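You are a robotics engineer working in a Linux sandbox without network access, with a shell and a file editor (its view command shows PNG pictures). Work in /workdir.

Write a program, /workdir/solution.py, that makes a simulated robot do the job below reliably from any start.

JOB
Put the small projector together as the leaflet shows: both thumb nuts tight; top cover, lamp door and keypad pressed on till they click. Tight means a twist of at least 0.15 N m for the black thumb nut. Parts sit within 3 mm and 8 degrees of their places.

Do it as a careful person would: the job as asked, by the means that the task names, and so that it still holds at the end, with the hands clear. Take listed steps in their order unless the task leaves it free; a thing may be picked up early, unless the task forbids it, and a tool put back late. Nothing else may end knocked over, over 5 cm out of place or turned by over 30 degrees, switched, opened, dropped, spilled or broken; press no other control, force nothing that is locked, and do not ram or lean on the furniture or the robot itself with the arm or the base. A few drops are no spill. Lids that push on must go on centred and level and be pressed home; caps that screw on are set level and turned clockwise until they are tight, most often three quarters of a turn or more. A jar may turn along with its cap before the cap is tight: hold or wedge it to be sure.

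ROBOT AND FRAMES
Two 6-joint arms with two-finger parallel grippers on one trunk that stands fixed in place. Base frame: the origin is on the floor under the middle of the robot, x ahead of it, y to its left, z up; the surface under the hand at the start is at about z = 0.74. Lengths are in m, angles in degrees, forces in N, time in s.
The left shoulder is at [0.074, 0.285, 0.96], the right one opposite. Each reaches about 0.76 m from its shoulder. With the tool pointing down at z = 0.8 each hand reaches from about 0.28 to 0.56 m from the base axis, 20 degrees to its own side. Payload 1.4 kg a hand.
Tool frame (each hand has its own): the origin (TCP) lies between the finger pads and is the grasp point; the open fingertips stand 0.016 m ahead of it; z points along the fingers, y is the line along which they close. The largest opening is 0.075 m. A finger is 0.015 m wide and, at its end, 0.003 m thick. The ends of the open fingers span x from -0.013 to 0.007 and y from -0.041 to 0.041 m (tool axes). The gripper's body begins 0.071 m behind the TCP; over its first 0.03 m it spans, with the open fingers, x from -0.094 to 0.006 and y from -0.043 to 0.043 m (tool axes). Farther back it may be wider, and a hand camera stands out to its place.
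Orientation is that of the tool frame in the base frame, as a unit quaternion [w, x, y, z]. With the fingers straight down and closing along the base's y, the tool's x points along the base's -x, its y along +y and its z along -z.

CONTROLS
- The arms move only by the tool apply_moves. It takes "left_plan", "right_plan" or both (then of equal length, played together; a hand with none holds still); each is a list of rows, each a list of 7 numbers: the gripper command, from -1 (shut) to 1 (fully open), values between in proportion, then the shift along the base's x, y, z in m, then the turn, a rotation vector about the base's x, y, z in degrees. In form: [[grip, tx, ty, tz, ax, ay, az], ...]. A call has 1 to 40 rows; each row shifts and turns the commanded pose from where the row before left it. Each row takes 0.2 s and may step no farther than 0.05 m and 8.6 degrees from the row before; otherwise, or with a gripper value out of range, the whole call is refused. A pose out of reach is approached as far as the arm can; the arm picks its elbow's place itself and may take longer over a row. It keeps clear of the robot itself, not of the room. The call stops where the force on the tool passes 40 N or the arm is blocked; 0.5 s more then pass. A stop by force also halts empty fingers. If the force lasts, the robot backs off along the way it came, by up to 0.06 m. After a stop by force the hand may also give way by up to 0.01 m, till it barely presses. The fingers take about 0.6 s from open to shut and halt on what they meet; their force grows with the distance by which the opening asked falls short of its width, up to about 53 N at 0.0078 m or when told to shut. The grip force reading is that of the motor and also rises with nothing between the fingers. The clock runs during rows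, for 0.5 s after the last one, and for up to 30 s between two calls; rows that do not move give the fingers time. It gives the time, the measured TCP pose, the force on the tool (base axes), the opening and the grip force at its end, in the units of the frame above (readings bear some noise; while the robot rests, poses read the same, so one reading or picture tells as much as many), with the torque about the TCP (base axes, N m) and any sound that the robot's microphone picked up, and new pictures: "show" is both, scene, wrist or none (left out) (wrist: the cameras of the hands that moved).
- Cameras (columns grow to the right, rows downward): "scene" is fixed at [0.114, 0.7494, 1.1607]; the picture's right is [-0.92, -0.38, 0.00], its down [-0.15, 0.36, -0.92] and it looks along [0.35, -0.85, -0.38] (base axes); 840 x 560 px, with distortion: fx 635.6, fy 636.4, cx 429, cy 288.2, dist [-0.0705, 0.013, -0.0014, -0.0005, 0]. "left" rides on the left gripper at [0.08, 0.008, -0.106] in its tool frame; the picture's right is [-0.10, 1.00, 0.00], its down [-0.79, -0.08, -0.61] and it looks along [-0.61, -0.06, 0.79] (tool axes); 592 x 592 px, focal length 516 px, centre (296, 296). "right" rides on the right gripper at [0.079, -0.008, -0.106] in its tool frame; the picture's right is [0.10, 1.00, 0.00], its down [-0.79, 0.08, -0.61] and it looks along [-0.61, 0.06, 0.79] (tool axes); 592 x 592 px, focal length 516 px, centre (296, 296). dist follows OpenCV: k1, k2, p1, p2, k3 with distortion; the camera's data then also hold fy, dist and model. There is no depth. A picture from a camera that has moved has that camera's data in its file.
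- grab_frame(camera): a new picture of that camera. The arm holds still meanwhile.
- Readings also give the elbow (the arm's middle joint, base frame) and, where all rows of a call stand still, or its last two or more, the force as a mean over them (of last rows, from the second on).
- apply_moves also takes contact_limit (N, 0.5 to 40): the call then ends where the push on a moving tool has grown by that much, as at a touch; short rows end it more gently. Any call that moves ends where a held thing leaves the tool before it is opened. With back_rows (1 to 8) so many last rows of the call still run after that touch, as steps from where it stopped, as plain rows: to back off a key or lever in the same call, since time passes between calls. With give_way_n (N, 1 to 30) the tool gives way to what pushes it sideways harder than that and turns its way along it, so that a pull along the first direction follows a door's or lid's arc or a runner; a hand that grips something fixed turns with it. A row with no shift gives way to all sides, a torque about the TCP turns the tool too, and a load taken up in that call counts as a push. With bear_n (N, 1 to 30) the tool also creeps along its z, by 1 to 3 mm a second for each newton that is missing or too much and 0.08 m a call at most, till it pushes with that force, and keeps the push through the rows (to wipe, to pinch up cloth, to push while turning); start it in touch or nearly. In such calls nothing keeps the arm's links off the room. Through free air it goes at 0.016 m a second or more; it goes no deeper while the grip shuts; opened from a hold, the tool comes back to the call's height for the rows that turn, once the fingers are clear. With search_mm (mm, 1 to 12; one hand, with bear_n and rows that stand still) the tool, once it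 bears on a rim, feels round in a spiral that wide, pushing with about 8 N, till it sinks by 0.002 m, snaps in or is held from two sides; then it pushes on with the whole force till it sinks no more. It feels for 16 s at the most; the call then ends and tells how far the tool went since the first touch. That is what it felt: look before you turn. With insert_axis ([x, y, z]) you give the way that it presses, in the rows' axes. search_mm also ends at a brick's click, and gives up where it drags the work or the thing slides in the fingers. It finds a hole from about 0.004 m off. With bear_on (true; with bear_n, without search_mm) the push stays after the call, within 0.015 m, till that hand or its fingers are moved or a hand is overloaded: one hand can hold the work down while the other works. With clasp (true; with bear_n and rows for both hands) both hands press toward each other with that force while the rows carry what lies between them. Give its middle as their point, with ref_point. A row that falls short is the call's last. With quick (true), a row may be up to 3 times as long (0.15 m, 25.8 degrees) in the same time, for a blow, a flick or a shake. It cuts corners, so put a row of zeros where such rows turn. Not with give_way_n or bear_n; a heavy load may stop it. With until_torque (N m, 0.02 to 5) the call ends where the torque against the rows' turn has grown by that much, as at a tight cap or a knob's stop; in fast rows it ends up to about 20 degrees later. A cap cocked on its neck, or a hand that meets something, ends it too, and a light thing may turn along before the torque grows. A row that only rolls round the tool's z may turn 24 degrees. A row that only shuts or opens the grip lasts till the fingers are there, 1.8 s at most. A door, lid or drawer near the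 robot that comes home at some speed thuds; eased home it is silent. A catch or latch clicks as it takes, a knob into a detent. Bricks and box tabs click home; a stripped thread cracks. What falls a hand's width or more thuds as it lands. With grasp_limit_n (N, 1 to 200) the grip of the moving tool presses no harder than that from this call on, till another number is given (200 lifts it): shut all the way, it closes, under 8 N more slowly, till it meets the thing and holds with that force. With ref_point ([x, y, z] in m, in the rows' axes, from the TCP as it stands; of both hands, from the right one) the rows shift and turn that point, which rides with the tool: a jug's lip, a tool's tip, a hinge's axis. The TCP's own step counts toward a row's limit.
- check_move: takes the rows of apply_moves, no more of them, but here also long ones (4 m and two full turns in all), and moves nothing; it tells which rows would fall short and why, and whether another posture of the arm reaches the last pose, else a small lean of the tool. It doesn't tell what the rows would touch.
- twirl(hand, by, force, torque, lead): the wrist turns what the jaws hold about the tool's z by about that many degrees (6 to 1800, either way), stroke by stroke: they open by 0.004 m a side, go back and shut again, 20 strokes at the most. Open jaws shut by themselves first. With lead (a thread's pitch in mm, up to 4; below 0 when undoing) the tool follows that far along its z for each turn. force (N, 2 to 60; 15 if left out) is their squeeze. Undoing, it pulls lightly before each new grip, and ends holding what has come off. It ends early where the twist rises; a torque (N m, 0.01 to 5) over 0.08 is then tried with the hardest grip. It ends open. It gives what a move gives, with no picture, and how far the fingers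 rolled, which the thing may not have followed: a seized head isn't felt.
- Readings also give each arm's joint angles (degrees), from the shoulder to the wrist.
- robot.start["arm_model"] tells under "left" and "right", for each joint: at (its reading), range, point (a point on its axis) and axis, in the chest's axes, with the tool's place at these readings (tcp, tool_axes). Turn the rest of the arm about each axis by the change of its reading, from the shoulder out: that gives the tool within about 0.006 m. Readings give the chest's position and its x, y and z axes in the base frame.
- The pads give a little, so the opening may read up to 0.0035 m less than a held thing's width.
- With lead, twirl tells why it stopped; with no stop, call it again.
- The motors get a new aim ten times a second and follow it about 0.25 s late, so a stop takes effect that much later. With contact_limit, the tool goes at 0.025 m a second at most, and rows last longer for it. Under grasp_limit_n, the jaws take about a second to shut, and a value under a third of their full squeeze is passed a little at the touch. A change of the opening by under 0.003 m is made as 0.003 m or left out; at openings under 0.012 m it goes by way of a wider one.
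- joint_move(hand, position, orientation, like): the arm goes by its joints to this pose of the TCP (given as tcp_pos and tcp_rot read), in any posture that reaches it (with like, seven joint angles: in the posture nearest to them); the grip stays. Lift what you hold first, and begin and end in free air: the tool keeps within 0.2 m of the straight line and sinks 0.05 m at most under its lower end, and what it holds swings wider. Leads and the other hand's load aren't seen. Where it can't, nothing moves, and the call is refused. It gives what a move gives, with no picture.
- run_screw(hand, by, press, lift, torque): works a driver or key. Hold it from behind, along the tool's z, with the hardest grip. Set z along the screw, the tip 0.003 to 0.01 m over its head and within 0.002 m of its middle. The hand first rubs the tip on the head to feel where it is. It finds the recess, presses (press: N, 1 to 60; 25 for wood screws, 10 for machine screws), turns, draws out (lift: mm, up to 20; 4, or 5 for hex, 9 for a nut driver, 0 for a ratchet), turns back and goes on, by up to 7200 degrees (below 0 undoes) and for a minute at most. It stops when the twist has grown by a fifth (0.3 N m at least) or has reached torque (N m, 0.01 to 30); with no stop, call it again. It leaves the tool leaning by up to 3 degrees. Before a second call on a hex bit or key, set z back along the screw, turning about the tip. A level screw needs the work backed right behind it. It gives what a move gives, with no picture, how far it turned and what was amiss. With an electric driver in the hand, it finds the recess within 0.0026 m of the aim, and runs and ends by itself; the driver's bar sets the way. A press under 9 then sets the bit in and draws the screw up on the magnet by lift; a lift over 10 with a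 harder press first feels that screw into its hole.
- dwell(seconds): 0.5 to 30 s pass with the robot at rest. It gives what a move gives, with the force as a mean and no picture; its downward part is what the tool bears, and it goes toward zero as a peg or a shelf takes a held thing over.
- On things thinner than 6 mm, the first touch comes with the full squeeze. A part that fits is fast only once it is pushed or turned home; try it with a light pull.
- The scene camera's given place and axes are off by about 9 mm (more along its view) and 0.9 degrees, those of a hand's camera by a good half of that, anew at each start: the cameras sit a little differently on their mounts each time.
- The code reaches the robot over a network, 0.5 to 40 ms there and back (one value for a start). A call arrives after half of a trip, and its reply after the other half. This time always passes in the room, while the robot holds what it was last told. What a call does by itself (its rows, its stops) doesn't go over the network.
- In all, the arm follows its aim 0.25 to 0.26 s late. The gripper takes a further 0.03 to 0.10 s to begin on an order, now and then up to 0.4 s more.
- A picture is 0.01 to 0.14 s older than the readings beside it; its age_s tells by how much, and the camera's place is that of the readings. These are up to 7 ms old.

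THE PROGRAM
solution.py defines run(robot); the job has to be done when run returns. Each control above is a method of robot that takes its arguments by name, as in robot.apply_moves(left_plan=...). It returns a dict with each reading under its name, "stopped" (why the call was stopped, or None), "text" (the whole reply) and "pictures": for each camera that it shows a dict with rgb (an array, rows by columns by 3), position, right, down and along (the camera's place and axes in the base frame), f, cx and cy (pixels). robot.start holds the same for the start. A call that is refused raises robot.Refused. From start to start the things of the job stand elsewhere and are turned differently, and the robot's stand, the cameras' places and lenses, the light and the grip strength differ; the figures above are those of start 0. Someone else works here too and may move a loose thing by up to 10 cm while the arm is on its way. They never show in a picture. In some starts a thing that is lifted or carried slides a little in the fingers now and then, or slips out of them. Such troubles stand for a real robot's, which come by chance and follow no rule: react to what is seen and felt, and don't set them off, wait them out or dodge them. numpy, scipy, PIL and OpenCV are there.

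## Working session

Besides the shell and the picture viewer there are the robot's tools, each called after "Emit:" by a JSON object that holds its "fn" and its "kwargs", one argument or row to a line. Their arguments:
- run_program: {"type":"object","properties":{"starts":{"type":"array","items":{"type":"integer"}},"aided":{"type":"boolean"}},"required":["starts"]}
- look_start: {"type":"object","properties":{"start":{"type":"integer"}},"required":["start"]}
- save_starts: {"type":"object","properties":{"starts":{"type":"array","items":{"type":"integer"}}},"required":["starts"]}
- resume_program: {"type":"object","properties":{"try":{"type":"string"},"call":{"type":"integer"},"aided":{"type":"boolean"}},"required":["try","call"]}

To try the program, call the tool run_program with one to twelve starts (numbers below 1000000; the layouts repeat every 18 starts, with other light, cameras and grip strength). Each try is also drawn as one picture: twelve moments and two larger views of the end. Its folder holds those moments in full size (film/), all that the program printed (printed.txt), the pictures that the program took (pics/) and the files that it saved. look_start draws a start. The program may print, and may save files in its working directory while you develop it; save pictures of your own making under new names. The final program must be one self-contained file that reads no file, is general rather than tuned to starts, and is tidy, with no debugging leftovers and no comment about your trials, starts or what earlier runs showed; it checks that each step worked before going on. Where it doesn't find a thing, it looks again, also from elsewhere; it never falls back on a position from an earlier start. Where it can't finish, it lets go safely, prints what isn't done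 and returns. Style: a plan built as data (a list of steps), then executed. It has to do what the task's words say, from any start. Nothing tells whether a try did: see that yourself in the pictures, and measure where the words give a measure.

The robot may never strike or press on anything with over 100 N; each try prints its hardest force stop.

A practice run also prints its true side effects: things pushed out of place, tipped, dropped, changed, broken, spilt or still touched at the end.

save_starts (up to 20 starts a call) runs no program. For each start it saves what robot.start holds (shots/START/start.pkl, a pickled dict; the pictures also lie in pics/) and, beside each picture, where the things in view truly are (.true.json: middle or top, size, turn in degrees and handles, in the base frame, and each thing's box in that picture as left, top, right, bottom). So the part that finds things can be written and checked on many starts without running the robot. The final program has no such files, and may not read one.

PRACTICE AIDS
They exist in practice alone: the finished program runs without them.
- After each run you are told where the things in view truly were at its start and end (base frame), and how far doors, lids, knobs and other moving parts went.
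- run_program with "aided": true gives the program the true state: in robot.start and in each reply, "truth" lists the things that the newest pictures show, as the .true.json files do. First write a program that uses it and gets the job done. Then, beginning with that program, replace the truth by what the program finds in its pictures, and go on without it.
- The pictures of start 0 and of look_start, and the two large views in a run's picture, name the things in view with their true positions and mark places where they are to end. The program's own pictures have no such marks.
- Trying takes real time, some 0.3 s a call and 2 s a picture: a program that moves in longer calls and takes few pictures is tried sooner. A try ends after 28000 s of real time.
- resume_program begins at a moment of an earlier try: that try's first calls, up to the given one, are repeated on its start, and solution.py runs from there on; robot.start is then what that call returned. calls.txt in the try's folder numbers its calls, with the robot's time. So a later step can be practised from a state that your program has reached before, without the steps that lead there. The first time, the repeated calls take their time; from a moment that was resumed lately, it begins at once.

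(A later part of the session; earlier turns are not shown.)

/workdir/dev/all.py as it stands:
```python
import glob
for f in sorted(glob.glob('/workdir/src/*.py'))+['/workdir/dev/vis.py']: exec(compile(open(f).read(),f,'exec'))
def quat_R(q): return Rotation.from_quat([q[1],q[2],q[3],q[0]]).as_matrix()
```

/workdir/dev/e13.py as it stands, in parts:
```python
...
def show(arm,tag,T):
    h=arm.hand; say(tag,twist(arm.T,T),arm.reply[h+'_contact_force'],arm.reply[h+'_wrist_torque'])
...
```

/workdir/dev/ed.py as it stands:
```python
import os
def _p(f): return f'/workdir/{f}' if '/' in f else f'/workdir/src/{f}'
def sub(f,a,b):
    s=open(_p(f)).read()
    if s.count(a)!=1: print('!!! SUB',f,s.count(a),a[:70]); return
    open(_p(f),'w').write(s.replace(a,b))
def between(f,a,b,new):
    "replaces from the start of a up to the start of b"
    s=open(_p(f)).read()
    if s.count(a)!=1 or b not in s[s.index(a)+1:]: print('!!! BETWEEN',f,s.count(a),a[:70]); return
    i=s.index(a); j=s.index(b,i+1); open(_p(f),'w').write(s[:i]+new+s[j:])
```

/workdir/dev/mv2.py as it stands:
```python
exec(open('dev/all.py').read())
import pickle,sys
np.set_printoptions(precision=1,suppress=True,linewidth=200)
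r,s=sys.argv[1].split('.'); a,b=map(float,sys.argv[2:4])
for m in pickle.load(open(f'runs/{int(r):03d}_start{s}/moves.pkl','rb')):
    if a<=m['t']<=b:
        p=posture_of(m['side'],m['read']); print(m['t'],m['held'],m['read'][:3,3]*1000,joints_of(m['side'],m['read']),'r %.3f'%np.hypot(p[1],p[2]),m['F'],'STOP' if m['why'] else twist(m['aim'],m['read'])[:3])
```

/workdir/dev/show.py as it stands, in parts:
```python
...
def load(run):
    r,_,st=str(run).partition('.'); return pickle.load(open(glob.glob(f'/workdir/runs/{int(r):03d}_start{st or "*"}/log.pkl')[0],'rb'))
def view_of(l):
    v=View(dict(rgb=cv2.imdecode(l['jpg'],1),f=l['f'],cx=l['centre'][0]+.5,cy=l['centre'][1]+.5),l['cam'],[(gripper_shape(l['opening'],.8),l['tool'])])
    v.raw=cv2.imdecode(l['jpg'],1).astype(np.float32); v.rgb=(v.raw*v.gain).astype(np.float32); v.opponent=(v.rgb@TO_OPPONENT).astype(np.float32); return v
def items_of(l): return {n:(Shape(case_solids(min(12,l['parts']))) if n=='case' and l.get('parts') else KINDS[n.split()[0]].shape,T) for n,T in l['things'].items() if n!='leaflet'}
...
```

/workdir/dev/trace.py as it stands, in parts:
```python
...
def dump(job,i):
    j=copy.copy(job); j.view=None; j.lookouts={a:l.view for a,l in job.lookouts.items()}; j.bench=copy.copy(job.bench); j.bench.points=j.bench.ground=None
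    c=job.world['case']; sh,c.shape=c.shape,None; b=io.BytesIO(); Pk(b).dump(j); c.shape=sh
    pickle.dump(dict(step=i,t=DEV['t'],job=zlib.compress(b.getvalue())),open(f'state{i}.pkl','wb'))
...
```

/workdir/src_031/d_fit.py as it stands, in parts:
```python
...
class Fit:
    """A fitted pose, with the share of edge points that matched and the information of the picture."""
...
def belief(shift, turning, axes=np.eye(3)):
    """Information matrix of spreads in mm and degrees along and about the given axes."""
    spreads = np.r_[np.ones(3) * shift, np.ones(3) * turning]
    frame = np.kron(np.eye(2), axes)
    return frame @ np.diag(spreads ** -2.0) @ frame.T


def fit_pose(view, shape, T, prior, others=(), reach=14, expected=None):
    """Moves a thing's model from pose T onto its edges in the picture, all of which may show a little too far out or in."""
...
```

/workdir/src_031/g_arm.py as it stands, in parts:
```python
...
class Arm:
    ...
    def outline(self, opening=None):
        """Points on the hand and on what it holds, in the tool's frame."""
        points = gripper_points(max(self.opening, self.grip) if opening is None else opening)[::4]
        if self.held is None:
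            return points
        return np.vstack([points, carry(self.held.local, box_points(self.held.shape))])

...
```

```bash
cd /workdir && sed -n 106,256p src/d_fit.py; cat src/e_map.py
```

```text
SWELL = 0.6


class Outline:
    """The points on a thing's edges that a view should show, and what the picture has near them."""

    def __init__(self, view, shape, T, others=(), most=900):
        self.view = view
        local = inv(view.camera) @ T
        e = shape.edge_points
        sight = e[:, :3] - inv(local)[:3, 3]
        front1, front2 = np.sum(sight * e[:, 6:9], 1) < 0, np.sum(sight * e[:, 9:12], 1) < 0
        rim = front1 != front2
        seen = carry(local, e[:, :3])
        keep = (rim | (front1 & front2 & (e[:, 12] == 0))) & (seen[:, 2] > 0.03) & view.inside(view.pixels(seen), 4)
        keep = np.flatnonzero(keep)
        if len(keep) > 3 * most:
            keep = keep[np.linspace(0, len(keep) - 1, 3 * most).astype(int)]
        e, sight, rim, seen = e[keep], sight[keep], rim[keep], seen[keep]
        across = np.cross(sight, e[:, 3:6])
        across /= np.linalg.norm(across, axis=1)[:, None] + 1e-12
        n1, n2, bevel = e[:, 6:9], e[:, 9:12], e[:, 13:14] * (1 - e[:, 12:13])
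        across *= np.where(np.sum(across * (n1 + n2), 1) < 0, -1, 1)[:, None]
        normal = (across @ local[:3, :3].T)[:, :2]
        normal /= np.linalg.norm(normal, axis=1)[:, None] + 1e-12
        spots = view.pixels(seen)
        n = len(spots)
        scene = [(shape, T), *others, *view.fingers]
        probes = np.vstack([spots + normal * step for step in (-0.6, 0.6, -2.0, 2.0)])
        depth, thing, face, colour = (a.reshape(4, n, *a.shape[1:]) for a in view.draw(probes, scene))
        own = (thing == 0) & (shape.owner[face * (thing == 0)] == e[:, 15])
        good = (own[0] | own[1]) & (depth[:2].min(0) > seen[:, 2] - 0.002)
        good &= ~((thing[2:] > 0) & (depth[2:] < seen[:, 2])).any(0)
        self.inner, self.outer = colour[2] @ TO_OPPONENT, colour[3] @ TO_OPPONENT
        contrast = np.linalg.norm(self.outer - self.inner, axis=1)
        good &= (contrast > 14) & (np.abs(colour[0] - colour[2]).max(1) + np.abs(colour[1] - colour[3]).max(1) < 25)
        nearer = np.where((np.sum(across * n1, 1) < np.sum(across * n2, 1))[:, None], n1, n2)
        points = e[:, :3] - bevel * np.where(rim[:, None], nearer, (n1 + n2) / 2)
        good = np.flatnonzero(good)
        if len(good) > most:
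            good = good[np.linspace(0, len(good) - 1, most).astype(int)]
        self.points, self.normal, self.solid = points[good], normal[good], e[good, 15].astype(int)
        self.inner, self.outer = self.inner[good], self.outer[good]
        self.trust = e[good, 14] * np.clip(contrast[good] / 50, 0.3, 1) * np.where(rim[good] | (bevel[good, 0] == 0), 1, 0.4)
        self.spots = view.pixels(carry(local, self.points))

    def __len__(self):
        return len(self.points)

    def search(self, reach):
        """Rates each place within reach pixels across each edge, and keeps the best few."""
        steps = np.arange(-reach - 3, reach + 3.01, 0.5)
        along = self.normal[:, ::-1] * (-1, 1)
        line = self.spots[:, None] + self.normal[:, None] * steps[:, None]
        shades = sum(self.view.sample(self.view.opponent, line + along[:, None] * k) for k in (-1.2, 0, 1.2)) / 3
        wanted = self.outer - self.inner
        contrast = np.linalg.norm(wanted, axis=1)[:, None]
        level = np.einsum("nsc,nc->ns", shades, wanted / contrast)
        slope = level[:, 4:] - level[:, :-4]
        before, after = shades[:, 1:-11], shades[:, 11:-1]
        step = after - before
        rise = level[:, 11:-1] - level[:, 1:-11]
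        likeness = np.clip(rise / (np.linalg.norm(step, axis=2) + 2), 0, 1) ** 2
        weights = np.array([0.5, 1.0, 1.0])
        off = sum(np.sum(((found - due[:, None]) * weights) ** 2, 2) for found, due in ((before, self.inner), (after, self.outer)))
        middle = slope[:, 4:-4]
        quality = np.clip(middle / (0.3 * contrast + 3), 0, 1) * likeness / (1 + off / 60 ** 2)
        left, right = slope[:, 3:-5], slope[:, 5:-3]
        quality *= (middle >= left) & (middle > right)
        best = np.argsort(-quality, 1)[:, :4]
        pick = lambda a: np.take_along_axis(a, best, 1)
        bend = np.minimum(pick(left + right - 2 * middle), -1e-6)
        self.found = steps[6:-6][best] + np.clip(0.25 * pick(left - right) / bend, -0.25, 0.25)
        self.quality = pick(quality)

    def misses(self, local, spread):
        """For a pose in the camera: pixels to the matching edges, their weights, the points, the slopes."""
        seen = carry(local, self.points)
        moved = np.sum((self.view.pixels(seen) - self.spots) * self.normal, 1)
        miss = self.found - moved[:, None]
        weight = self.quality / (1 + (miss / spread) ** 2) ** 2
        best = weight.argmax(1)
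        rows = np.arange(len(best))
        slopes = np.c_[self.normal, -np.sum(self.normal * seen[:, :2], 1) / seen[:, 2]] * (self.view.f / seen[:, 2:])
        return miss[rows, best], weight[rows, best] * self.trust, seen, slopes

    def best_shift(self, reach):
        """The shift in the picture that puts the most points on edges."""
        grid = np.mgrid[-reach:reach + 1, -reach:reach + 1].reshape(2, -1).T
        grid = grid[np.hypot(*grid.T) <= reach]
        steps = np.arange(-reach, reach + 1)
        table = (self.quality[:, :, None] / (1 + ((self.found[:, :, None] - steps) / 2.0) ** 2)).max(1)
        index = np.rint(self.normal @ grid.T).astype(int) + reach
        votes = self.trust @ np.take_along_axis(table, index, 1)
        return grid[np.argmax(votes * (1 - 0.1 * np.sum(grid ** 2, 1) / reach ** 2))]


class Fit:
    """A fitted pose, with the share of edge points that matched and the information of the picture."""

    def __init__(self, T, share=0.0, count=0, information=None):
        self.T, self.share, self.count = T, share, count
        self.information = np.zeros((6, 6)) if information is None else information


def twist(T, reference):
    """Shift (mm) and turn (degrees) that take the reference pose to T."""
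    return np.r_[(T[:3, 3] - reference[:3, 3]) * 1000, turn_of(T[:3, :3] @ reference[:3, :3].T)]


def twisted(T, by):
    return pose(T[:3, 3] + by[:3] / 1000, turn(by[3:]) @ T[:3, :3])


def belief(shift, turning, axes=np.eye(3)):
    """Information matrix of spreads in mm and degrees along and about the given axes."""
    spreads = np.r_[np.ones(3) * shift, np.ones(3) * turning]
    frame = np.kron(np.eye(2), axes)
    return frame @ np.diag(spreads ** -2.0) @ frame.T


def fit_pose(view, shape, T, prior, others=(), reach=14, expected=None):
    """Moves a thing's model from pose T onto its edges in the picture, all of which may show a little too far out or in."""
    expected = T if expected is None else expected
    back, R = inv(view.camera), view.camera[:3, :3]
    result = Fit(T)
    for span, spreads in ((reach, (5, 4, 3, 3, 2)), (7, (3, 2, 2, 1.5)), (4, (1.5, 1, 1, 1))):
        if span > reach:
            continue
        outline = Outline(view, shape, T, others)
        if len(outline) < 12:
            return Fit(T)
        outline.search(span)
        if span > 7:
            shift = outline.best_shift(span)
            depth = carry(back @ T, outline.points)[:, 2].mean()
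            T = shifted(T, R @ np.r_[shift * depth / view.f, 0])
        noise = 0.5 * np.sqrt(max(1.0, outline.trust.sum() / 25))
        for spread in spreads:
            miss, weight, seen, slopes = outline.misses(back @ T, spread)
            slopes = slopes @ R.T
            arms = carry(view.camera, seen) - T[:3, 3]
            J = np.c_[slopes / 1000, np.radians(np.cross(arms, slopes))]
            weighted = (J - weight @ J / (weight.sum() + (noise / SWELL) ** 2)).T * weight / noise ** 2
            information, pull = weighted @ J, weighted @ miss - prior @ twist(T, expected)
            T = twisted(T, np.linalg.solve(information + prior, pull))
        miss, weight = outline.misses(back @ T, 2.5)[:2]
        matched = np.clip(weight / outline.trust / 0.35, 0, 1) * (np.abs(miss) < 1.8)
        result = Fit(T, float(matched @ outline.trust / outline.trust.sum()), len(outline), information)
    return result



# ------------------------------- where things are, and how the arms are misread

TWO_FACED = ("fan", "cover", "case")
LARGE = ("case", "cover", "holder")
HALF_TURN = flat(0, 0, 0, 180)


def lever(T, point):
    """Turns a twist about a pose's origin into the same twist about another point."""
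    x, y, z = np.radians(point - T[:3, 3]) * 1000
    M = np.eye(6)
    M[:3, 3:] = [[0, z, -y], [-z, 0, x], [y, -x, 0]]
    return M


def axes_of(T):
    return np.kron(np.eye(2), T[:3, :3])


def scene_of(things):
    return [(thing.shape, thing.T) for thing in things]


class Thing:
    """One thing of the job. It stands on the bench, or rides with a hand or another thing."""

    def __init__(self, name, kind, slot):
        self.name, self.kind, self.slot, self.shape = name, KINDS[kind], slot, KINDS[kind].shape
        self.sort, self.parent, self.local, self.last, self.fitted = kind, None, None, None, False
        self.merit, self.facing, self.grounded, self.fast = 0.0, 0.0, True, False
        self.looks, self.hops, self.searches, self.sightings = self.shape, 0, 0, 0

    @property
    def T(self):
        if self.local is None:
            raise Lost(self)
        return self.local if self.parent is None else self.parent.T @ self.local

    @property
    def known(self):
        return self.local is not None and (not isinstance(self.parent, Thing) or self.parent.known)

    @property
    def certain(self):
        """Whether it is known, and also which way round it stands."""
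        return self.known and (self.sort not in TWO_FACED or self.facing > 0.25)

    @property
    def middle(self):
        return carry(self.T, self.kind.middle)

    def forget(self):
        if self.known:
            self.last, self.searches, self.sightings = self.middle, 0, 0
        self.parent, self.local, self.fitted, self.fast, self.merit, self.facing = None, None, False, False, 0.0, 0.0

    def rides_with(self, other):
        return self.parent is other or isinstance(self.parent, Thing) and self.parent.rides_with(other)

    def slopes(self, size):
        """How the pose follows the map's numbers."""
        H = np.zeros((6, size))
        if self.parent is not None:
            H = lever(self.parent.T, self.T[:3, 3]) @ self.parent.slopes(size)
        H[:, self.slot] = np.eye(6) if self.parent is None else axes_of(self.parent.T)
        return H

    def correct(self, by):
        self.local = twisted(self.local, by)


class Calibration:
    """Takes an arm's readings to the true poses of its camera and its fingers.

    The numbers are: six joint offsets, the wrist's sag, the shoulder's shift and tilt, the twist of
    the camera's mount, and a further twist that holds only near the present pose."""

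    SPREADS = np.r_[2, 2, 2, 3.5, 2, 2, 1.0, 6, 6, 6, 0.4, 0.4, 5, 5, 5, 0.4, 0.4, 0.4, 0.9, 0.9, 0.9, 0.15, 0.15, 0.15]

    def __init__(self, side, mount, slot):
        self.side, self.mount, self.slot = side, mount, slot
        self.numbers = np.zeros(len(self.SPREADS))
        self.fingers = inv(mount)
        self.read = self.viewed = self.cached = None

    def camera(self, read, numbers=None):
        x = self.numbers if numbers is None else numbers
        q = joints_of(self.side, read)
        true = q + x[:6]
        true[3] += x[6] * np.hypot(read[0, 2], read[1, 2])
        root = pose(shoulder(self.side))
        base = twisted(root, np.r_[x[7:12], 0]) @ inv(root)
        mount = self.mount @ twisted(np.eye(4), x[12:18] + x[18:])
        return base @ tool_of(self.side, true) @ inv(tool_of(self.side, q)) @ read @ mount

    def reading_for(self, T):
        """The pose that the arm reads when its fingers truly are at T."""
        read = T
        for _ in range(3):
            read = read @ inv(self.camera(read) @ self.fingers) @ T
            read = pose(read[:3, 3], turn(turn_of(read)))
        return read

    def set_reading(self, read):
        self.read, self.cached = read, None
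        self.T = self.camera(read) @ self.fingers

    def slopes(self, size):
        if self.cached is None:
            steps = np.eye(len(self.numbers)) * 0.01
            moved = [self.camera(self.read, self.numbers + step) @ self.fingers for step in steps]
            self.cached = np.array([twist(T, self.T) for T in moved]).T / 0.01
        H = np.zeros((6, size))
        H[:, self.slot] = self.cached
        return H

    def correct(self, by):
        self.numbers = self.numbers + by
        self.T = self.camera(self.read) @ self.fingers


class Map:
    """A Kalman filter over the poses of all things and the calibrations of both arms."""

    def __init__(self, mounts):
        count = len(Calibration.SPREADS)
        self.eyes = {hand: Calibration(SIDES[hand], mount, slice(k * count, (k + 1) * count))
                     for k, (hand, mount) in enumerate(mounts.items())}
        names = [(name, name) for name in KINDS if name not in ("spacer", "nut")]
        names += [(f"{kind} {k}", kind) for kind in ("spacer", "nut") for k in (1, 2)]
        self.things = {name: Thing(name, kind, slice(2 * count + 6 * k, 2 * count + 6 * k + 6))
                       for k, (name, kind) in enumerate(names)}
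        self.P = np.diag(np.r_[Calibration.SPREADS, Calibration.SPREADS, np.ones(6 * len(names) + 6)] ** 2)

    def __getitem__(self, name):
        return self.things[name]

    def known(self, *without):
        return [t for t in self.things.values() if t.known and t not in without]

    def loose(self):
        """The things that stand on the bench by themselves, or have yet to be found there."""
        return [t for t in self.things.values() if t.parent is None and t.sort != "leaflet"]

    def put(self, thing, T, spreads, parent=None):
        """Sets a thing's pose anew, with spreads along and about its parent's axes."""
        thing.parent, thing.local = parent, T if parent is None else inv(parent.T) @ T
        self.P[thing.slot], self.P[:, thing.slot] = 0, 0
        self.loosen(thing, np.maximum(spreads, 0.1))

    def trial(self, model, T, spreads):
        """A thing that is only supposed, and looks like the model, to be tried against a picture."""
        thing = Thing(model.name, model.sort, slice(len(self.P) - 6, len(self.P)))
        thing.shape = thing.looks = model.looks
        self.put(thing, T, spreads)
        return thing

    def whole(self, thing):
        """The solids of a thing and of all that rides on it."""
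        riders = [t for t in self.things.values() if t.parent is thing]
        return thing.shape.solids + [solid.moved(t.local) for t in riders for solid in self.whole(t)]

    def put_turned(self, thing, T):
        """Gives a thing another of the poses in which it looks the same."""
        thing.local = thing.local @ inv(thing.T) @ T

    def loosen(self, thing, spreads):
        self.P[thing.slot, thing.slot] += np.diag(np.asarray(spreads, float) ** 2)

    def attend(self, view):
        """Makes a view the present one of its camera; what held only near the last one fades."""
        eye = view.eye
        eye.set_reading(view.read)
        if eye.viewed is not None:
            distance, angle = gap_between(eye.viewed, view.read)
            kept = 0.9 * np.exp(-distance / 0.1 - angle / 40)
            part = np.arange(eye.slot.stop - 6, eye.slot.stop)
            self.P[part] *= kept
            self.P[:, part] *= kept
            self.P[part, part] += (1 - kept ** 2) * Calibration.SPREADS[-6:] ** 2
            eye.correct(np.r_[np.zeros(len(eye.numbers) - 6), (kept - 1) * eye.numbers[-6:]])
        eye.viewed = view.read
        self.aim(view)

    def aim(self, view):
        view.camera = view.eye.T @ inv(view.eye.fingers)
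        view.fingers = [(view.mask, view.eye.T)]

    def in_sight(self, view):
        """The things that may show in a view."""
        shown = []
        for thing in self.known():
            x, y, z = carry(inv(view.camera), thing.middle)
            if max(abs(x), abs(y)) < 0.6 * z + 0.6 * length(thing.kind.size):
                shown.append(thing)
        return shown

    def others(self, view, thing):
        return scene_of(other for other in self.in_sight(view) if other is not thing)

    def doubt(self, view, thing):
        """Slopes and covariance of a thing's pose as the view's camera would see it."""
        size = len(self.P)
        H = thing.slopes(size) - lever(view.eye.T, thing.T[:3, 3]) @ view.eye.slopes(size)
        return H, H @ self.P @ H.T + np.eye(6) * 0.03 ** 2

    def reach(self, view, thing, S):
        """How many pixels from where it is expected a thing with this covariance may show."""
        distance = max(0.1, length(thing.middle - view.camera[:3, 3]))
        spread = np.sqrt(np.diag(S)[:3].max()) / 1000 + np.radians(np.sqrt(np.diag(S)[3:].max())) * length(thing.kind.size) / 3
        return int(np.clip(3 * spread / distance * view.f, 7, 70))

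    def is_sharp(self, view, thing):
        """Whether it is known to within a few pixels where a thing shows."""
        return self.reach(view, thing, self.doubt(view, thing)[1]) < 24

    def match(self, view, thing, start=None, slack=None, others=None):
        """Fits a thing to the picture, as far from where it is expected as the doubt allows."""
        H, S = self.doubt(view, thing)
        if slack is not None:
            S = S + (H[:, thing.slot] * np.square(slack)) @ H[:, thing.slot].T
        reach = self.reach(view, thing, S) if start is None else 14
        others = self.others(view, thing) if others is None else others
        fit = fit_pose(view, thing.shape, thing.T if start is None else start, np.linalg.inv(S), others, reach, thing.T)
        if reach > 20:
            fit = fit_pose(view, thing.shape, fit.T, np.linalg.inv(S), others, 10, thing.T)
        change = twist(fit.T, thing.T)
        fit.surprise, fit.doubt = float(change @ np.linalg.solve(S, change)), S
        return fit

    def learn(self, view, thing, fit):
        """Takes a fit into the map."""
        H, S = self.doubt(view, thing)
        pull = (fit.information + np.linalg.inv(fit.doubt)) @ twist(fit.T, thing.T)
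        gain = self.P @ H.T @ np.linalg.inv(np.eye(6) + fit.information @ S)
        change = gain @ pull
        self.P -= gain @ fit.information @ H @ self.P
        self.P = (self.P + self.P.T) / 2
        self.correct(change)
        self.aim(view)
        thing.sightings += 1
        if thing.sort in TWO_FACED and thing.parent is None and thing.facing < 1.5:
            others = scene_of(t for t in self.in_sight(view) if t is not thing and not t.rides_with(thing))
            thing.facing += preference(view, thing.looks, thing.T, thing.T @ HALF_TURN, others)
            if thing.facing < 0:
                self.put_turned(thing, thing.T @ HALF_TURN)
                thing.facing *= -1

    def measure(self, H, off, noise):
        """Learns that what the slopes H tell of, and what now is off by so much, is zero but for some noise."""
        gain = self.P @ H.T @ np.linalg.inv(H @ self.P @ H.T + np.diag(np.square(noise)))
        self.P -= gain @ H @ self.P
        self.correct(-gain @ off)

    def resting(self, kind, T):
        """The pose near T in which a thing rests flat on the bench, or on the holder."""
        rest, holder = at_rest(kind, T), self["holder"]
        on_holder = holder.known and np.all(np.abs(carry(inv(holder.T), rest[:3, 3]))[:2] < holder.shape.high[:2])
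        return raised(rest, FLOOR / 1000 * (on_holder and kind not in LARGE))

    def ground(self, thing):
        """Learns that a thing rests flat on the bench or on the holder, unless it stands across the holder's edge."""
        holder, corners, level = self["holder"], carry(thing.T, thing.shape.corners), BENCH
        if thing is not holder:
            feet = carry(inv(holder.T), corners[corners[:, 2] < corners[:, 2].min() + 0.0085])
            beyond = (np.abs(feet[:, :2]) - holder.shape.high[:2]).max(1)
            if beyond.min() < 0.002 and beyond.max() > -0.002:
                return
            level += FLOOR / 1000 * (beyond.max() < 0)
        axis = thing.T[:3, :3] @ stance_of(thing.sort, thing.T)[2, :3]
        lean = np.degrees(np.cross((0, 0, 1), axis))
        foot = thing.T[2, 3] + ((corners - thing.T[:3, 3]) @ axis).min() * (lean_of(thing.T) > 45)
        self.measure(thing.slopes(len(self.P))[2:5], np.r_[(foot - level) * 1000, lean[:2]], (0.25, 0.2, 0.2))

    def correct(self, change):
        for item in [*self.eyes.values(), *self.known()]:
            item.correct(change[item.slot])

    def touches(self, thing, host, S, within):
        """Learns that a thing is as high as the pose S on its host, if it was taken to be within so many mm of that."""
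        H = thing.slopes(len(self.P)) - lever(host.T, thing.T[:3, 3]) @ host.slopes(len(self.P))
        off = twist(thing.T, host.T @ S)
        if abs(off[2]) < within:
            self.measure(H[2:3], off[2:3], [0.4])

    def flex(self, eye):
        """Allows for the give of an arm that bears on something."""
        part = np.arange(eye.slot.stop - 6, eye.slot.stop - 3)
        self.P[part, part] += 1.5 ** 2

    def observe(self, view, thing, slack=None):
        """Looks for a thing where it should be, or within some slack of that, and learns from it if it is there."""
        fit = self.match(view, thing, slack=slack)
        due = (0.5 if slack is None else 0.6) - 0.08 * (thing.parent is not None)
        fit.good = fit.count >= 25 and fit.surprise < 35 and fit.share >= due - 0.15
        if fit.good and fit.share < due:
            fit.good = resemblance(view, thing.shape, fit.T, self.others(view, thing))[0] > 0.5
        if fit.good:
            if slack is not None:
                self.loosen(thing, slack)
            self.learn(view, thing, fit)
        return fit

    def has_gone(self, view, thing, fit):
        """Whether a picture shows bare bench where a loose thing should stand."""
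        if thing.parent is not None or thing.sort == "leaflet" or fit.count < 60 or fit.share > 0.45:
            return False
        place = view.cover([(thing.shape, thing.T)]) & ~view.hidden & ~view.cover(self.others(view, thing), 3)
        return np.sum(view.bare[place] > 0.5) > 100 + place.sum() * (0.2 if thing.sort in LARGE else 0.5)
```

```bash
cd /workdir && python dev/mv2.py 34.36 1114 1141; python dev/show.py 34.36 130 131 132 133 136 141 -c=3 -z=0.9 "-box=(0,0,592,500)"; ls runs/034_start36/film
```

```text
1114.0 None [397.2 240.9 787.9] [ 13.2  30.7 110.8  41.2  81.6 -89.1] r 0.342 [-1.1, -1.1, 1.5] [-0.8 -1.6 -3.1]
1115.0 cover [389.2 243.  808.4] [ 13.1  28.  109.6  46.9  81.6 -89.1] r 0.346 [0.0, -0.6, -2.0] [ 7.3 -3.7  5.6]
1119.5 cover [420.2  -1.8 864.9] [ 41.9  53.4  52.2  71.1  83.9 -50. ] r 0.487 [5.9, -5.8, 0.0] [ 3.5 -4.4  1.6]
1120.2 cover [420.2  -1.6 864.5] [ 41.9  53.6  52.1  71.2  84.  -49.9] r 0.488 [0.0, 0.2, -1.9] [ 3.5 -4.6  2. ]
1122.2 cover [371.6 -22.6 859.7] [ 48.7  49.6  60.6  67.6  87.1 -42. ] r 0.474 [6.3, -3.7, -0.7] [  1.4 -15.2   8.3]
1124.0 cover [368.  -18.2 837.2] [ 48.   47.6  69.3  59.7  85.5 -42.1] r 0.457 [-1.5, 4.0, 1.2] [  4.4 -18.7  -4. ]
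1125.5 cover [366.1 -19.  834.4] [ 48.2  47.3  70.4  58.6  85.1 -41.9] r 0.455 [1.7, 2.5, 6.4] [  3.5 -35.  -10.8]
1127.0 cover [365.7 -20.4 834.2] [ 48.3  47.5  70.1  58.7  85.2 -42.1] r 0.455 [5.0, 4.3, 8.5] [  2.9 -49.9 -17.4]
1129.0 cover [365.8 -20.8 830.2] [ 49.3  50.4  66.3  62.   87.6 -42.3] r 0.463 [-3.3, 14.1, 8.5] [  0.  -67.5 -22.3]
1130.6 cover [364.4 -63.9 822.4] [ 51.3  51.3  65.7  54.8  83.3 -42.5] r 0.464 [-2.6, 6.9, 10.4] [ -1.4 -42.1 -19.4]
1132.1 cover [365.1 -62.8 822.2] [ 51.   51.2  65.9  54.6  82.9 -42.6] r 0.464 [-4.2, 6.1, 3.9] [ -3.5 -17.7 -16.3]
1133.6 cover [366.  -56.3 821.1] [ 50.7  50.9  66.7  54.9  83.4 -43.6] r 0.462 [-0.1, -1.4, 3.6] [ -6.5   0.1 -12.1]
1135.1 cover [362.7 -44.6 823.2] [ 50.4  50.8  66.5  57.8  84.3 -43.5] r 0.463 [3.0, -4.0, 3.5] [-6.2  6.3 -9.9]
1137.1 cover [363.9 -42.1 819.2] [ 50.   51.   67.2  57.1  84.2 -43.3] r 0.461 [1.3, -3.3, 6.6] [ -9.6  11.9 -20.6]
1137.8 cover [363.7 -42.  820. ] [ 50.   50.9  67.2  57.2  84.2 -43. ] r 0.461 [2.3, -3.6, 1.3] [ -7.    9.9 -10.5]
1138.7 cover [356.6 -33.1 812.6] [ 50.   51.7  67.6  58.8  84.1 -42.9] r 0.460 [0.5, -1.2, 0.2] [ 0.1  1.  -3.1]
1139.7 None [348.2 -23.3 823.3] [ 49.7  51.7  65.6  64.4  83.5 -42.9] r 0.464 [-3.0, 3.4, -1.0] [ 2.4 -3.4  4.7]
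1140.6 None [349.6 -23.5 826. ] [ 49.6  51.2  65.7  64.3  83.5 -43. ] r 0.464 [1.3, -1.1, 0.0] [ 1.  -3.2  2. ]
00_0s.png
01_52s.png
02_90s.png
03_167s.png
04_243s.png
05_337s.png
06_471s.png
07_649s.png
08_843s.png
09_1041s.png
10_1215s.png
11_1408s.png
```

View /workdir/v/s.jpg

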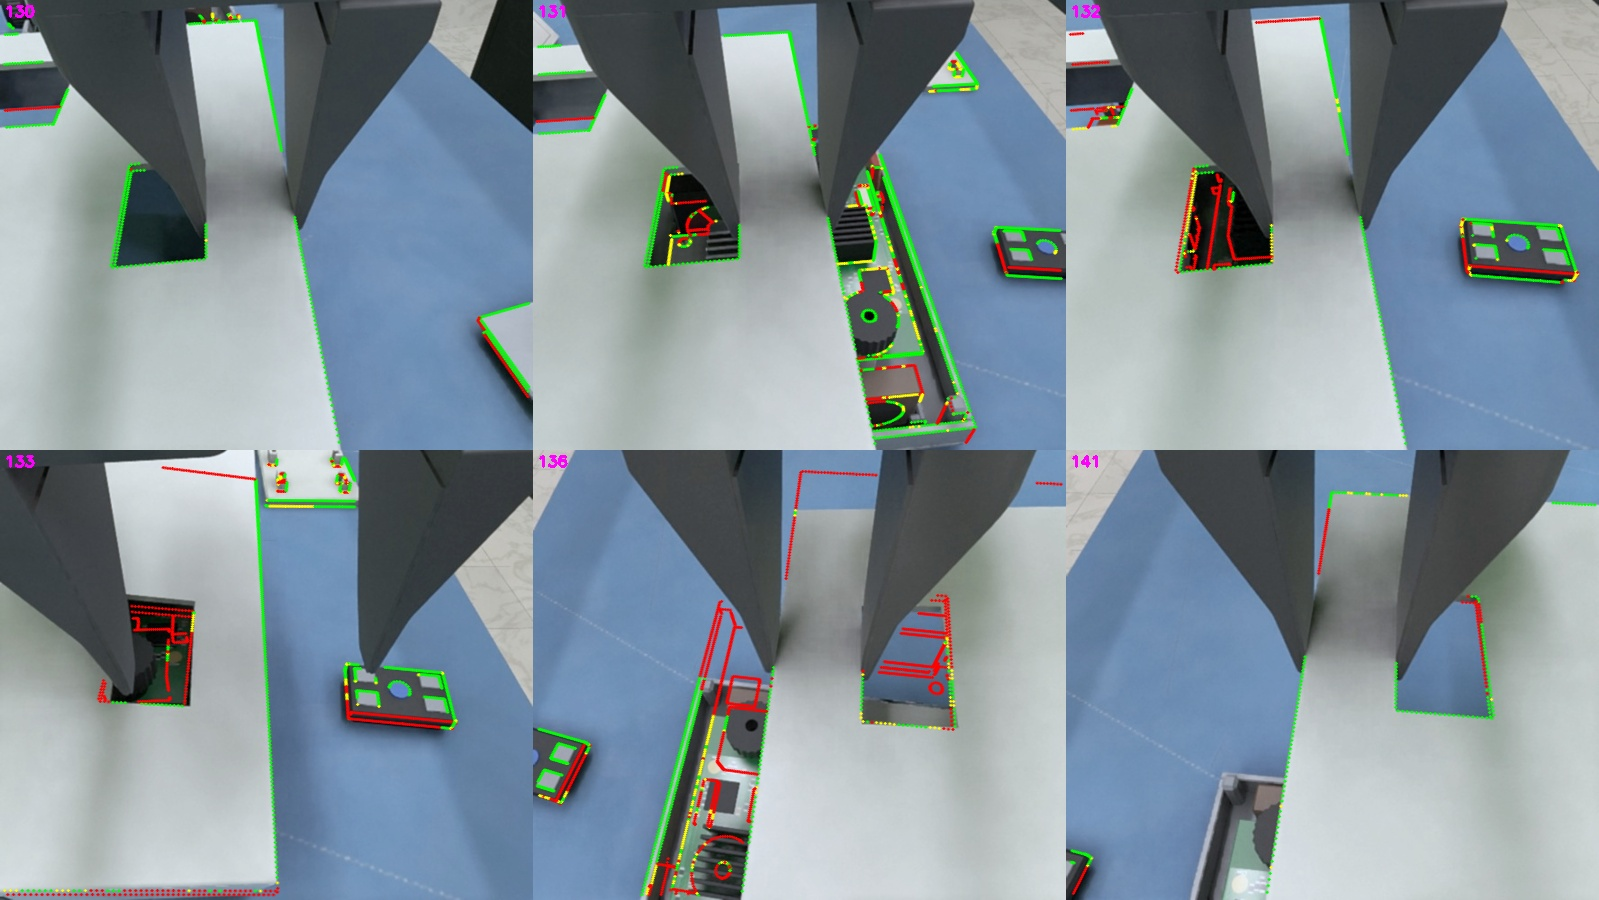

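```bash
cd /workdir && python - <<'E'
exec(open('dev/ed.py').read())
sub('d_fit.py','''    """A fitted pose, with the share of edge points that matched and the information of the picture."""

    def __init__(self, T, share=0.0, count=0, information=None):
        self.T, self.share, self.count = T, share, count
''','''    """A fitted pose, the share of edge points that matched, in all and in the worst direction, and the picture's information."""

    def __init__(self, T, share=0.0, worst=0.0, count=0, information=None):
        self.T, self.share, self.worst, self.count = T, share, worst, count
''')
sub('d_fit.py','''        result = Fit(T, float(matched @ outline.trust / outline.trust.sum()), len(outline), information)
''','''        worst = np.min((outline.by_direction(matched) + 4) / (outline.by_direction() + 4))
        result = Fit(T, float(matched @ outline.trust / outline.trust.sum()), float(worst), len(outline), information)
''')
sub('d_fit.py','''    def search(self, reach):''','''    def by_direction(self, weights=1.0):
        """How much the points tell of a shift in each of several directions of the picture."""
        angles = np.radians(np.arange(0, 180, 15))
        return (self.trust * weights) @ (self.normal @ [np.cos(angles), np.sin(angles)]) ** 2

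    def search(self, reach):''')
E
grep -n "Fit(" src/*.py
cat > dev/worst.py <<'E'
exec(open('/workdir/dev/show.py').read().split("if __name__")[0])
import sys
rows=[]
for run in sys.argv[1:]:
    L=load(run)
    for i,l in enumerate(L):
        if not l['held']: continue
        v=view_of(l); it=items_of(l)
        for n in {l['held'],'case'}&set(it):
            f=fit_pose(v,*it[n],belief(.5,.2),[x for m,x in it.items() if m!=n],7)
            if f.count>=25: rows.append((run,i,l['held'],n,f.share,f.worst,f.count))
pickle.dump(rows,open('/tmp/worst_%s.pkl'%sys.argv[1],'wb'))
E
(python dev/worst.py 34.36 34.38 34.35 34.40 & python dev/worst.py 34.41 34.46 30.31 30.33 30.44; wait); python - <<'E'
import pickle,numpy as np,collections
R=pickle.load(open('/tmp/worst_34.36.pkl','rb'))+pickle.load(open('/tmp/worst_34.41.pkl','rb'))
G=collections.defaultdict(list)
for r in R:
    if r[0] in('34.36','34.38') and r[2]=='cover': continue
    G[(r[3].split()[0],'held' if r[2]==r[3] else 'under cover' if r[2]=='cover' else 'host')].append(r)
for k,v in sorted(G.items()):
    a=np.array([r[4:6] for r in v]); a=a[a[:,0]>.35]; print(k,len(a),'share',np.percentile(a[:,0],[0,5,25,50]).round(2),'worst',np.percentile(a[:,1],[0,5,25,50]).round(2))
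for run in('34.36','34.38'): print(run,' '.join(f'{r[1]}{r[3][:2]}:{r[4]:.2f}/{r[5]:.2f}' for r in R if r[0]==run and r[2]=='cover' and r[4]>.3 and r[1]<190))
E
```

```text
src/d_fit.py:236:    result = Fit(T)
src/d_fit.py:242:            return Fit(T)
src/d_fit.py:260:        result = Fit(T, float(matched @ outline.trust / outline.trust.sum()), float(worst), len(outline), information)
src/g_arm.py:244:        best = Fit(None)
('ballast', 'held') 42 share [0.43 0.5  0.58 0.7 ] worst [0.4  0.41 0.51 0.56]
('blower', 'held') 38 share [0.52 0.54 0.69 0.77] worst [0.44 0.48 0.65 0.74]
('case', 'held') 20 share [0.84 0.86 0.89 0.91] worst [0.79 0.83 0.87 0.88]
('case', 'host') 348 share [0.58 0.84 0.9  0.92] worst [0.42 0.77 0.86 0.9 ]
('case', 'under cover') 11 share [0.79 0.79 0.86 0.94] worst [0.75 0.75 0.79 0.86]
('cover', 'held') 29 share [0.64 0.67 0.77 0.82] worst [0.57 0.62 0.73 0.79]
('door', 'held') 59 share [0.44 0.49 0.67 0.75] worst [0.25 0.43 0.53 0.6 ]
('fan', 'held') 31 share [0.38 0.56 0.71 0.84] worst [0.24 0.35 0.66 0.79]
('filter', 'held') 29 share [0.53 0.62 0.7  0.77] worst [0.46 0.5  0.65 0.75]
('keypad', 'held') 46 share [0.51 0.75 0.82 0.88] worst [0.49 0.61 0.73 0.79]
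('lamp', 'held') 33 share [0.62 0.62 0.7  0.78] worst [0.56 0.57 0.63 0.75]
('mains', 'held') 37 share [0.42 0.51 0.61 0.7 ] worst [0.34 0.41 0.48 0.56]
('nut', 'held') 102 share [0.73 0.76 0.84 0.88] worst [0.66 0.74 0.82 0.86]
('optics', 'held') 36 share [0.5  0.5  0.56 0.61] worst [0.37 0.41 0.51 0.56]
('spacer', 'held') 67 share [0.44 0.52 0.72 0.84] worst [0.45 0.51 0.66 0.82]
('speaker', 'held') 29 share [0.6  0.62 0.73 0.86] worst [0.47 0.57 0.71 0.84]
('video', 'held') 39 share [0.61 0.62 0.78 0.81] worst [0.51 0.53 0.71 0.77]
('wheel', 'held') 29 share [0.84 0.86 0.91 0.94] worst [0.73 0.79 0.86 0.92]
34.36 130co:0.92/0.83 131ca:0.91/0.81 131co:0.91/0.84 132co:0.82/0.74 135co:0.52/0.26 136ca:0.59/0.31 136co:0.43/0.29 137co:0.42/0.31 140co:0.76/0.75 141co:0.69/0.63 143co:0.62/0.61 144ca:0.90/0.68 144co:0.69/0.62 145co:0.86/0.83
34.38 153co:0.81/0.77 154co:0.77/0.71 157co:0.90/0.83 158ca:0.39/0.44 158co:0.80/0.76 160co:0.74/0.72 161ca:0.42/0.46 161co:0.81/0.79 163co:0.76/0.74 164ca:0.93/0.81 164co:0.45/0.21 165co:0.57/0.22 168co:0.89/0.87 169ca:0.95/0.95 169co:0.84/0.80 170co:0.88/0.86 173co:0.83/0.81 174ca:0.97/0.97 174co:0.79/0.76 175co:0.87/0.83 178co:0.83/0.83 179ca:0.63/0.24 179co:0.72/0.64 180co:0.76/0.65 183co:0.73/0.61 184ca:0.66/0.26 184co:0.57/0.56 185co:0.66/0.48 188co:0.66/0.58 189ca:0.84/0.85 189co:0.58/0.56
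```

```bash
cd /workdir && python - <<'E'
import glob,re,numpy as np
for f in sorted(glob.glob('runs/0[23][0-9]_*/trace.txt')):
    if int(f[5:8])<25: continue
    ctx=''
    for l in open(f):
        if 'PICK' in l or 'INSERT' in l or 'SET ' in l or 'STEP' in l: ctx=l.strip()[:75]
        m=re.search(r'(settled|descended) \[(.*?)\]',l)
        if m:
            v=np.array(m[2].split(),float)
            if np.linalg.norm(v[:3])>4.5: print(f[5:17],l.split()[0],m[1],v,'|',ctx[7:])
E
```

```text
025_start3/t 204.1 descended [-2.5 -2.8 -5.1 -0.9  1.1  0.5] |  SET case [ 480. -100.] 135 lean 0
025_start3/t 855.5 descended [ 1.8  0.5  4.8  0.2 -0.2  0.2] |  PICK nut 1 right at [ 685.4 -158.4] tilt 44 w 22
026_start14/ 562.1 descended [-1.5 -0.8 -7.1  0.1 -0.2 -0.1] |  SET lamp [ 616. -288.] 180 lean 0
026_start14/ 636.3 descended [ 2.7  0.2  4.9 -0.  -1.   0.1] |  PICK blower right at [ 726.4 -374.7] tilt 50 w 46
026_start14/ 755.3 descended [ -7.5  -0.1 -11.5  -0.4   2.4   0.3] |  PICK mains right at [ 760.1 -181.2] tilt 56 w 13
026_start14/ 781.6 descended [-5.4 -2.9 -9.  -0.5  1.9 -0.5] |  PICK mains right at [ 760.1 -152.4] tilt 56 w 13
028_start11/ 404.1 settled [ 1.9 -0.4  4.8 -0.3 -0.3  0.2] |  PICK blower right at [ 644.  -433.5] tilt 38 w 46
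028_start11/ 516.3 descended [-4.5  0.4 -3.6 -0.2  1.3 -0.2] |  PICK mains right at [ 634.  -314.1] tilt 38 w 27
028_start12/ 344.3 descended [-3.   3.6 -3.3  0.8  0.9 -0.1] |  SET fan [ 352. -648.] -60 lean 0
028_start7/t 542.7 settled [ 1.2  2.2  3.9  0.7 -0.2 -0.1] |  SET mains [448. 240.] -60 lean 0
028_start9/t 275.9 settled [ 1.5 -0.3  5.  -0.  -0.3 -0.3] |  INSERT fan right tilt -10
030_start31/ 500.6 settled [ 2.3  1.6  4.   0.2 -0.5 -0.1] |  PICK mains right at [ 710.4 -246.7] tilt 50 w 27
030_start31/ 1458.8 settled [-0.8  1.  -5.1  0.6  0.3 -0.1] |   INSERT keypad right tilt -10
030_start33/ 1438.1 settled [ 1.  -2.7  4.5 -0.4 -0.3 -0.4] |   INSERT door right tilt 10
030_start44/ 125.0 settled [-2.   0.5 -4.2  0.4  0.5  0.2] |  PICK mains right at [ 498.  -475.4] tilt 18 w 26
030_start44/ 187.7 settled [ 1.2  0.3  4.6 -0.2 -0.2  0.1] |  SET case [ 460. -520.] 75 lean 0
030_start44/ 255.7 settled [ 2.2  1.9  4.   0.2 -0.7  0.3] |  PICK optics right at [ 553.9 -218.3] tilt 10 w 24
030_start44/ 1078.9 settled [-1.9  1.8 -4.1  0.1  0.6  0.2] |   INSERT nut 2 right tilt 1
034_start34/ 152.7 settled [ 1.5  0.   4.3 -0.4 -0.3 -0. ] |  SET case [ 460. -540.] 75 lean 0
034_start34/ 278.3 settled [-3.3  1.2 -5.   0.1  0.5  0.1] |  INSERT fan right tilt 18
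034_start34/ 452.2 descended [-3.4 -0.  -3.7  0.   1.2  0. ] |  PICK mains right at [ 692.8 -278.3] tilt 38 w 27
034_start35/ 324.2 settled [ 0.4  0.8  6.   0.1 -0.  -0.1] |  INSERT fan right tilt -10
034_start35/ 343.8 settled [ 2.8  1.2  6.3 -0.  -0.5  0.3] |  PICK lamp right at [ 713.5 -285.3] tilt 50 w 46
034_start35/ 976.1 settled [ 2.2  1.9 -3.8  0.6  0.1 -0.1] |  SET nut 2 [ 376. -144.] -135 lean 0
034_start35/ 1305.5 settled [-0.3  1.7 -4.6  0.5  0.1  0.1] |   INSERT keypad left tilt 18
034_start36/ 1127.0 settled [ -0.6 -14.9  -6.6  -2.9  -0.1  -1.6] |   INSERT cover left tilt 10
034_start36/ 1135.1 settled [0.3 6.2 2.1 1.2 0.2 1.6] |   INSERT cover left tilt 10
034_start38/ 296.6 settled [-1.7  1.4 -4.   0.3  0.6  0.1] |  PICK optics right at [ 497.2 -599.7] tilt 18 w 24
034_start38/ 1136.6 settled [-0.8  3.  -3.7  0.1  0.6 -0. ] |   INSERT nut 2 left tilt 0
034_start38/ 1437.7 settled [  2.9 -14.6  -2.9  -3.1  -0.6  -1. ] |   INSERT cover left tilt 14
034_start38/ 1445.8 settled [-0.4  7.5  1.2  1.4  0.6  1.2] |   INSERT cover left tilt 14
034_start38/ 1752.9 descended [-0.5  1.1 -6.9  0.2  0.   0.3] |   PICK cover right at [445.2 -80.6] tilt -1 w 27
034_start40/ 239.5 settled [ 1.7 -1.4  4.5  0.1  0.1 -0.1] |  INSERT optics right tilt -1
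034_start40/ 1197.8 settled [-2.8 -0.5 -3.6 -0.3  0.3  0.3] | STEP 17 tighten the second thumb nut call 727
034_start40/ 1345.8 settled [ 1.  -2.1  4.1 -0.1 -0.3 -0.2] |   INSERT keypad left tilt -10
034_start41/ 1395.4 settled [ 2.1 -0.4  5.4  0.2 -0.4  0.3] |   INSERT cover left tilt 0
034_start46/ 117.9 settled [ 2.5 -0.7 -4.2 -0.2 -0.7  0.1] |  SET optics [ 328. -600.] -165 lean 0
034_start47/ 517.2 descended [-4.3 -0.1 -2.5  0.2  1.   0.1] |  PICK mains right at [ 641.9 -308. ] tilt 38 w 27
```

```bash
cd /workdir && awk '/STEP 7/{f=1} /STEP 8/{f=0} f' runs/034_start38/trace.txt | grep -v "settled" | cut -c1-170 | head -60; echo; awk '/STEP 16/{f=1} /STEP 17/{f=0} f' runs/034_start40/trace.txt | cut -c1-170 | head -14; echo;  awk '/STEP 2 /{f=1} /STEP 4/{f=0} f' runs/034_start36/trace.txt | grep -B2 -A4 FORGET | cut -c1-250
```

```text
 465.9 STEP 7 fit the ballast card call 322
 465.9   PICK ballast right at [ 730.  -306.5] tilt 56 w 12 
 475.5   FORGET ballast
 475.5     see#62 ballast 0.02/234 d2.8,0.1 REJ | ballast~ 0.01/309 d8.5,5.3 REJ
 475.5   TROUBLE the ballast card is not where it was
 475.5   RECOVER ballast
 477.0   FIND case ['ballast']
 480.8     scan#63 right mains:2.1 speaker:1.5 ballast:1.4 case:2.4 holder:2.8 | missing 0
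 480.8   RAKE ballast [ 715.8 -348.8  746.1] 160.3689336727281
 487.1     see#64 ballast 0.79/329 d1.7,0.0
 502.1     see#65 ballast 0.79/313 d1.8,0.1
 502.1   raked [ 682.1 -351.8  746.1] 160.23485379458447
 502.1   PICK ballast right at [ 682.1 -351.8] tilt 40 w 36 
 508.7     see#66 ballast 0.78/504 d1.5,0.1
 516.0     descended [ 1.8  1.1 -0.3 -0.  -0.2  0.1]
 517.3     closed 35.1 27.5
 518.0     see#67 ballast 0.67/337 d0.9,0.2 | mains 0.39/62 d0.7,0.0 REJ
 518.0   SET ballast [ 467.3 -641.4] 165 lean 90
 523.1     see#68 ballast 0.68/338 d0.2,0.1
 527.3     descended [ 0.6  0.7 -0.1  0.3 -0.3  0.2]
 529.9     see#69 ballast 0.66/499 d0.7,0.6
 529.9   PICK ballast right at [ 466.9 -642.3] tilt -34 w 56 
 537.0     see#70 ballast 0.91/452 d2.2,0.2
 543.6     descended [ 0.   1.1 -2.5  0.1 -0.1  0.1]
 544.7     closed 55.2 26.0
 545.6     see#71 ballast 0.76/420 d2.6,0.5
 545.6   SET ballast [ 448. -600.] 75 lean 0
 552.1     see#72 ballast 0.83/415 d0.4,0.2 | nut 1 0.98/133 s9 d3.4,0.2
 556.4     descended [-0.9 -1.1 -0.1  0.1 -0.1 -0.4]
 559.0     see#73 ballast 0.91/388 d2.0,0.6 | nut 1 0.97/122 d1.0,0.1
 559.0   PICK ballast right at [ 447.9 -600.3] tilt -0 w 12 
 564.2     see#74 holder 0.91/148 d0.4,0.1 | ballast 0.84/412 d3.2,0.4 | nut 1 0.13/134 d0.1,0.0 REJ
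 571.9     descended [ 1.1  0.2 -0.5  0.3  0.2 -0.2]
 573.8     closed 11.3 25.9
 574.9     see#75 ballast 0.82/284 d0.4,0.7 | holder 0.94/63 d0.9,0.1 | nut 1 0.09/76 d0.1,0.0 REJ
 574.9   INSERT ballast right tilt 0
 581.4     see#76 ballast 0.69/277 d0.2,0.4 | case 0.96/512 d0.5,0.1 | keypad 0.93/183 d0.2,0.0
 586.6     see#77 ballast 0.55/267 d0.1,0.1 | case 0.94/419 d1.7,0.2
 597.6     felt False [ 0.5 -1.1  9.8  0.  -0.1 -0.3] [-3.7, -1.0, 3.6] z 792.4
 597.6     see#78 ballast 0.52/273 d0.1,0.2 | case 0.96/376 d0.6,0.1
 597.6     touches [ 0.6 -1.7 -1.5 -0.1  0.1 -0.3]
 599.2     see#79 ballast 0.59/259 d0.2,0.2 | case 0.94/406 d0.9,0.1
 605.0     felt False [ 0.4  0.2 10.9  0.2 -0.   0.3] [-0.8, -0.9, 4.9] z 792.6
 610.5     felt False [-0.3  0.3 10.7  0.   0.3  0.1] [-0.3, -0.4, 5.2] z 792.5
 616.6     felt False [ 1.1  1.6 10.5  0.2 -0.   0.3] [-2.0, -1.2, 5.7] z 792.2
 619.6     see#80 ballast 0.53/284 d0.1,0.2 | case 0.94/423 d1.6,0.2
 624.7     felt False [-0.7 -1.7 10.7 -0.   0.3 -0.4] [-2.7, -1.6, 5.4] z 792.3
 631.6     felt False [-0.5 -1.6 11.1 -0.   0.5  0.1] [-1.1, 0.4, 5.0] z 792.7
 638.3     felt True [0.6 0.7 2.1 0.2 0.2 0.1] [3.5, 1.2, 0.5] z 783.7
 642.9     see#81 case 0.96/759 d1.4,0.2 | ballast 0.58/361 d1.3,1.6 | keypad 0.41/60 d1.0,0.1 REJ
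 642.9     seated [-0.3  0.9 -0.9  1.4  0.7  0.1]

 988.7 STEP 16 put on the second thumb nut call 681
 988.7   PICK nut 2 right at [374.6 131.3] tilt 0 w 22 
 998.7   FORGET nut 2
 998.7     see#122 keypad 0.94/289 d0.4,0.0 | nut 2 0.00/120 d0.0,0.0 REJ | nut 2~ 0.01/125 d3.5,0.0 REJ
 998.7   TROUBLE the thumb nut is not where it was
 998.7   RECOVER nut 2
1000.1   FIND case ['nut 2']
1007.0     scan#123 right door:2.7 video:1.9 speaker:1.8 filter:2.7 optics:1.8 case:2.4 keypad:2.1 cover:2.9 spacer 2:1.9 nut 2:1.7 | missing 0
1007.0   PICK nut 2 right at [392.   80.1] tilt -0 w 22 
1014.2     see#124 case 0.91/152 d0.5,0.3 | keypad 0.99/222 d0.5,0.1 | nut 2 0.99/119 d0.6,1.8
1021.0     settled [ 0.2 -0.2  0.5  0.1  0.1  0.1] 7s
1022.6     descended [-1.  -0.6 -0.2 -0.2  0.3  0.1]
1023.9     closed 22.0 31.1
1024.7     see#125 nut 2 0.95/82 d0.8,0.4 | case 0.89/45 d0.4,0.0 | keypad 0.98/203 s8 d1.8,0.1

 193.7 STEP 2 fit the colour wheel call 96
 193.7   PICK wheel right at [ 270.  -360.2] tilt -10 w 44 
 202.1   FORGET optics
 202.1     see#25 holder 0.92/630 d0.2,0.0 | optics 0.44/114 d0.0,0.1 REJ | optics~ 0.44/112 d0.1,0.2 REJ | mains 0.85/374 d0.1,0.0 | wheel 0.97/288 d0.1,0.1
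 205.2     settled [-0.3  0.2 -0.8  0.  -0.   0.2] 3s
 206.3     descended [-0.4 -0.2 -0.5  0.1  0.1  0.3]
 207.6     closed 43.2 25.9
```

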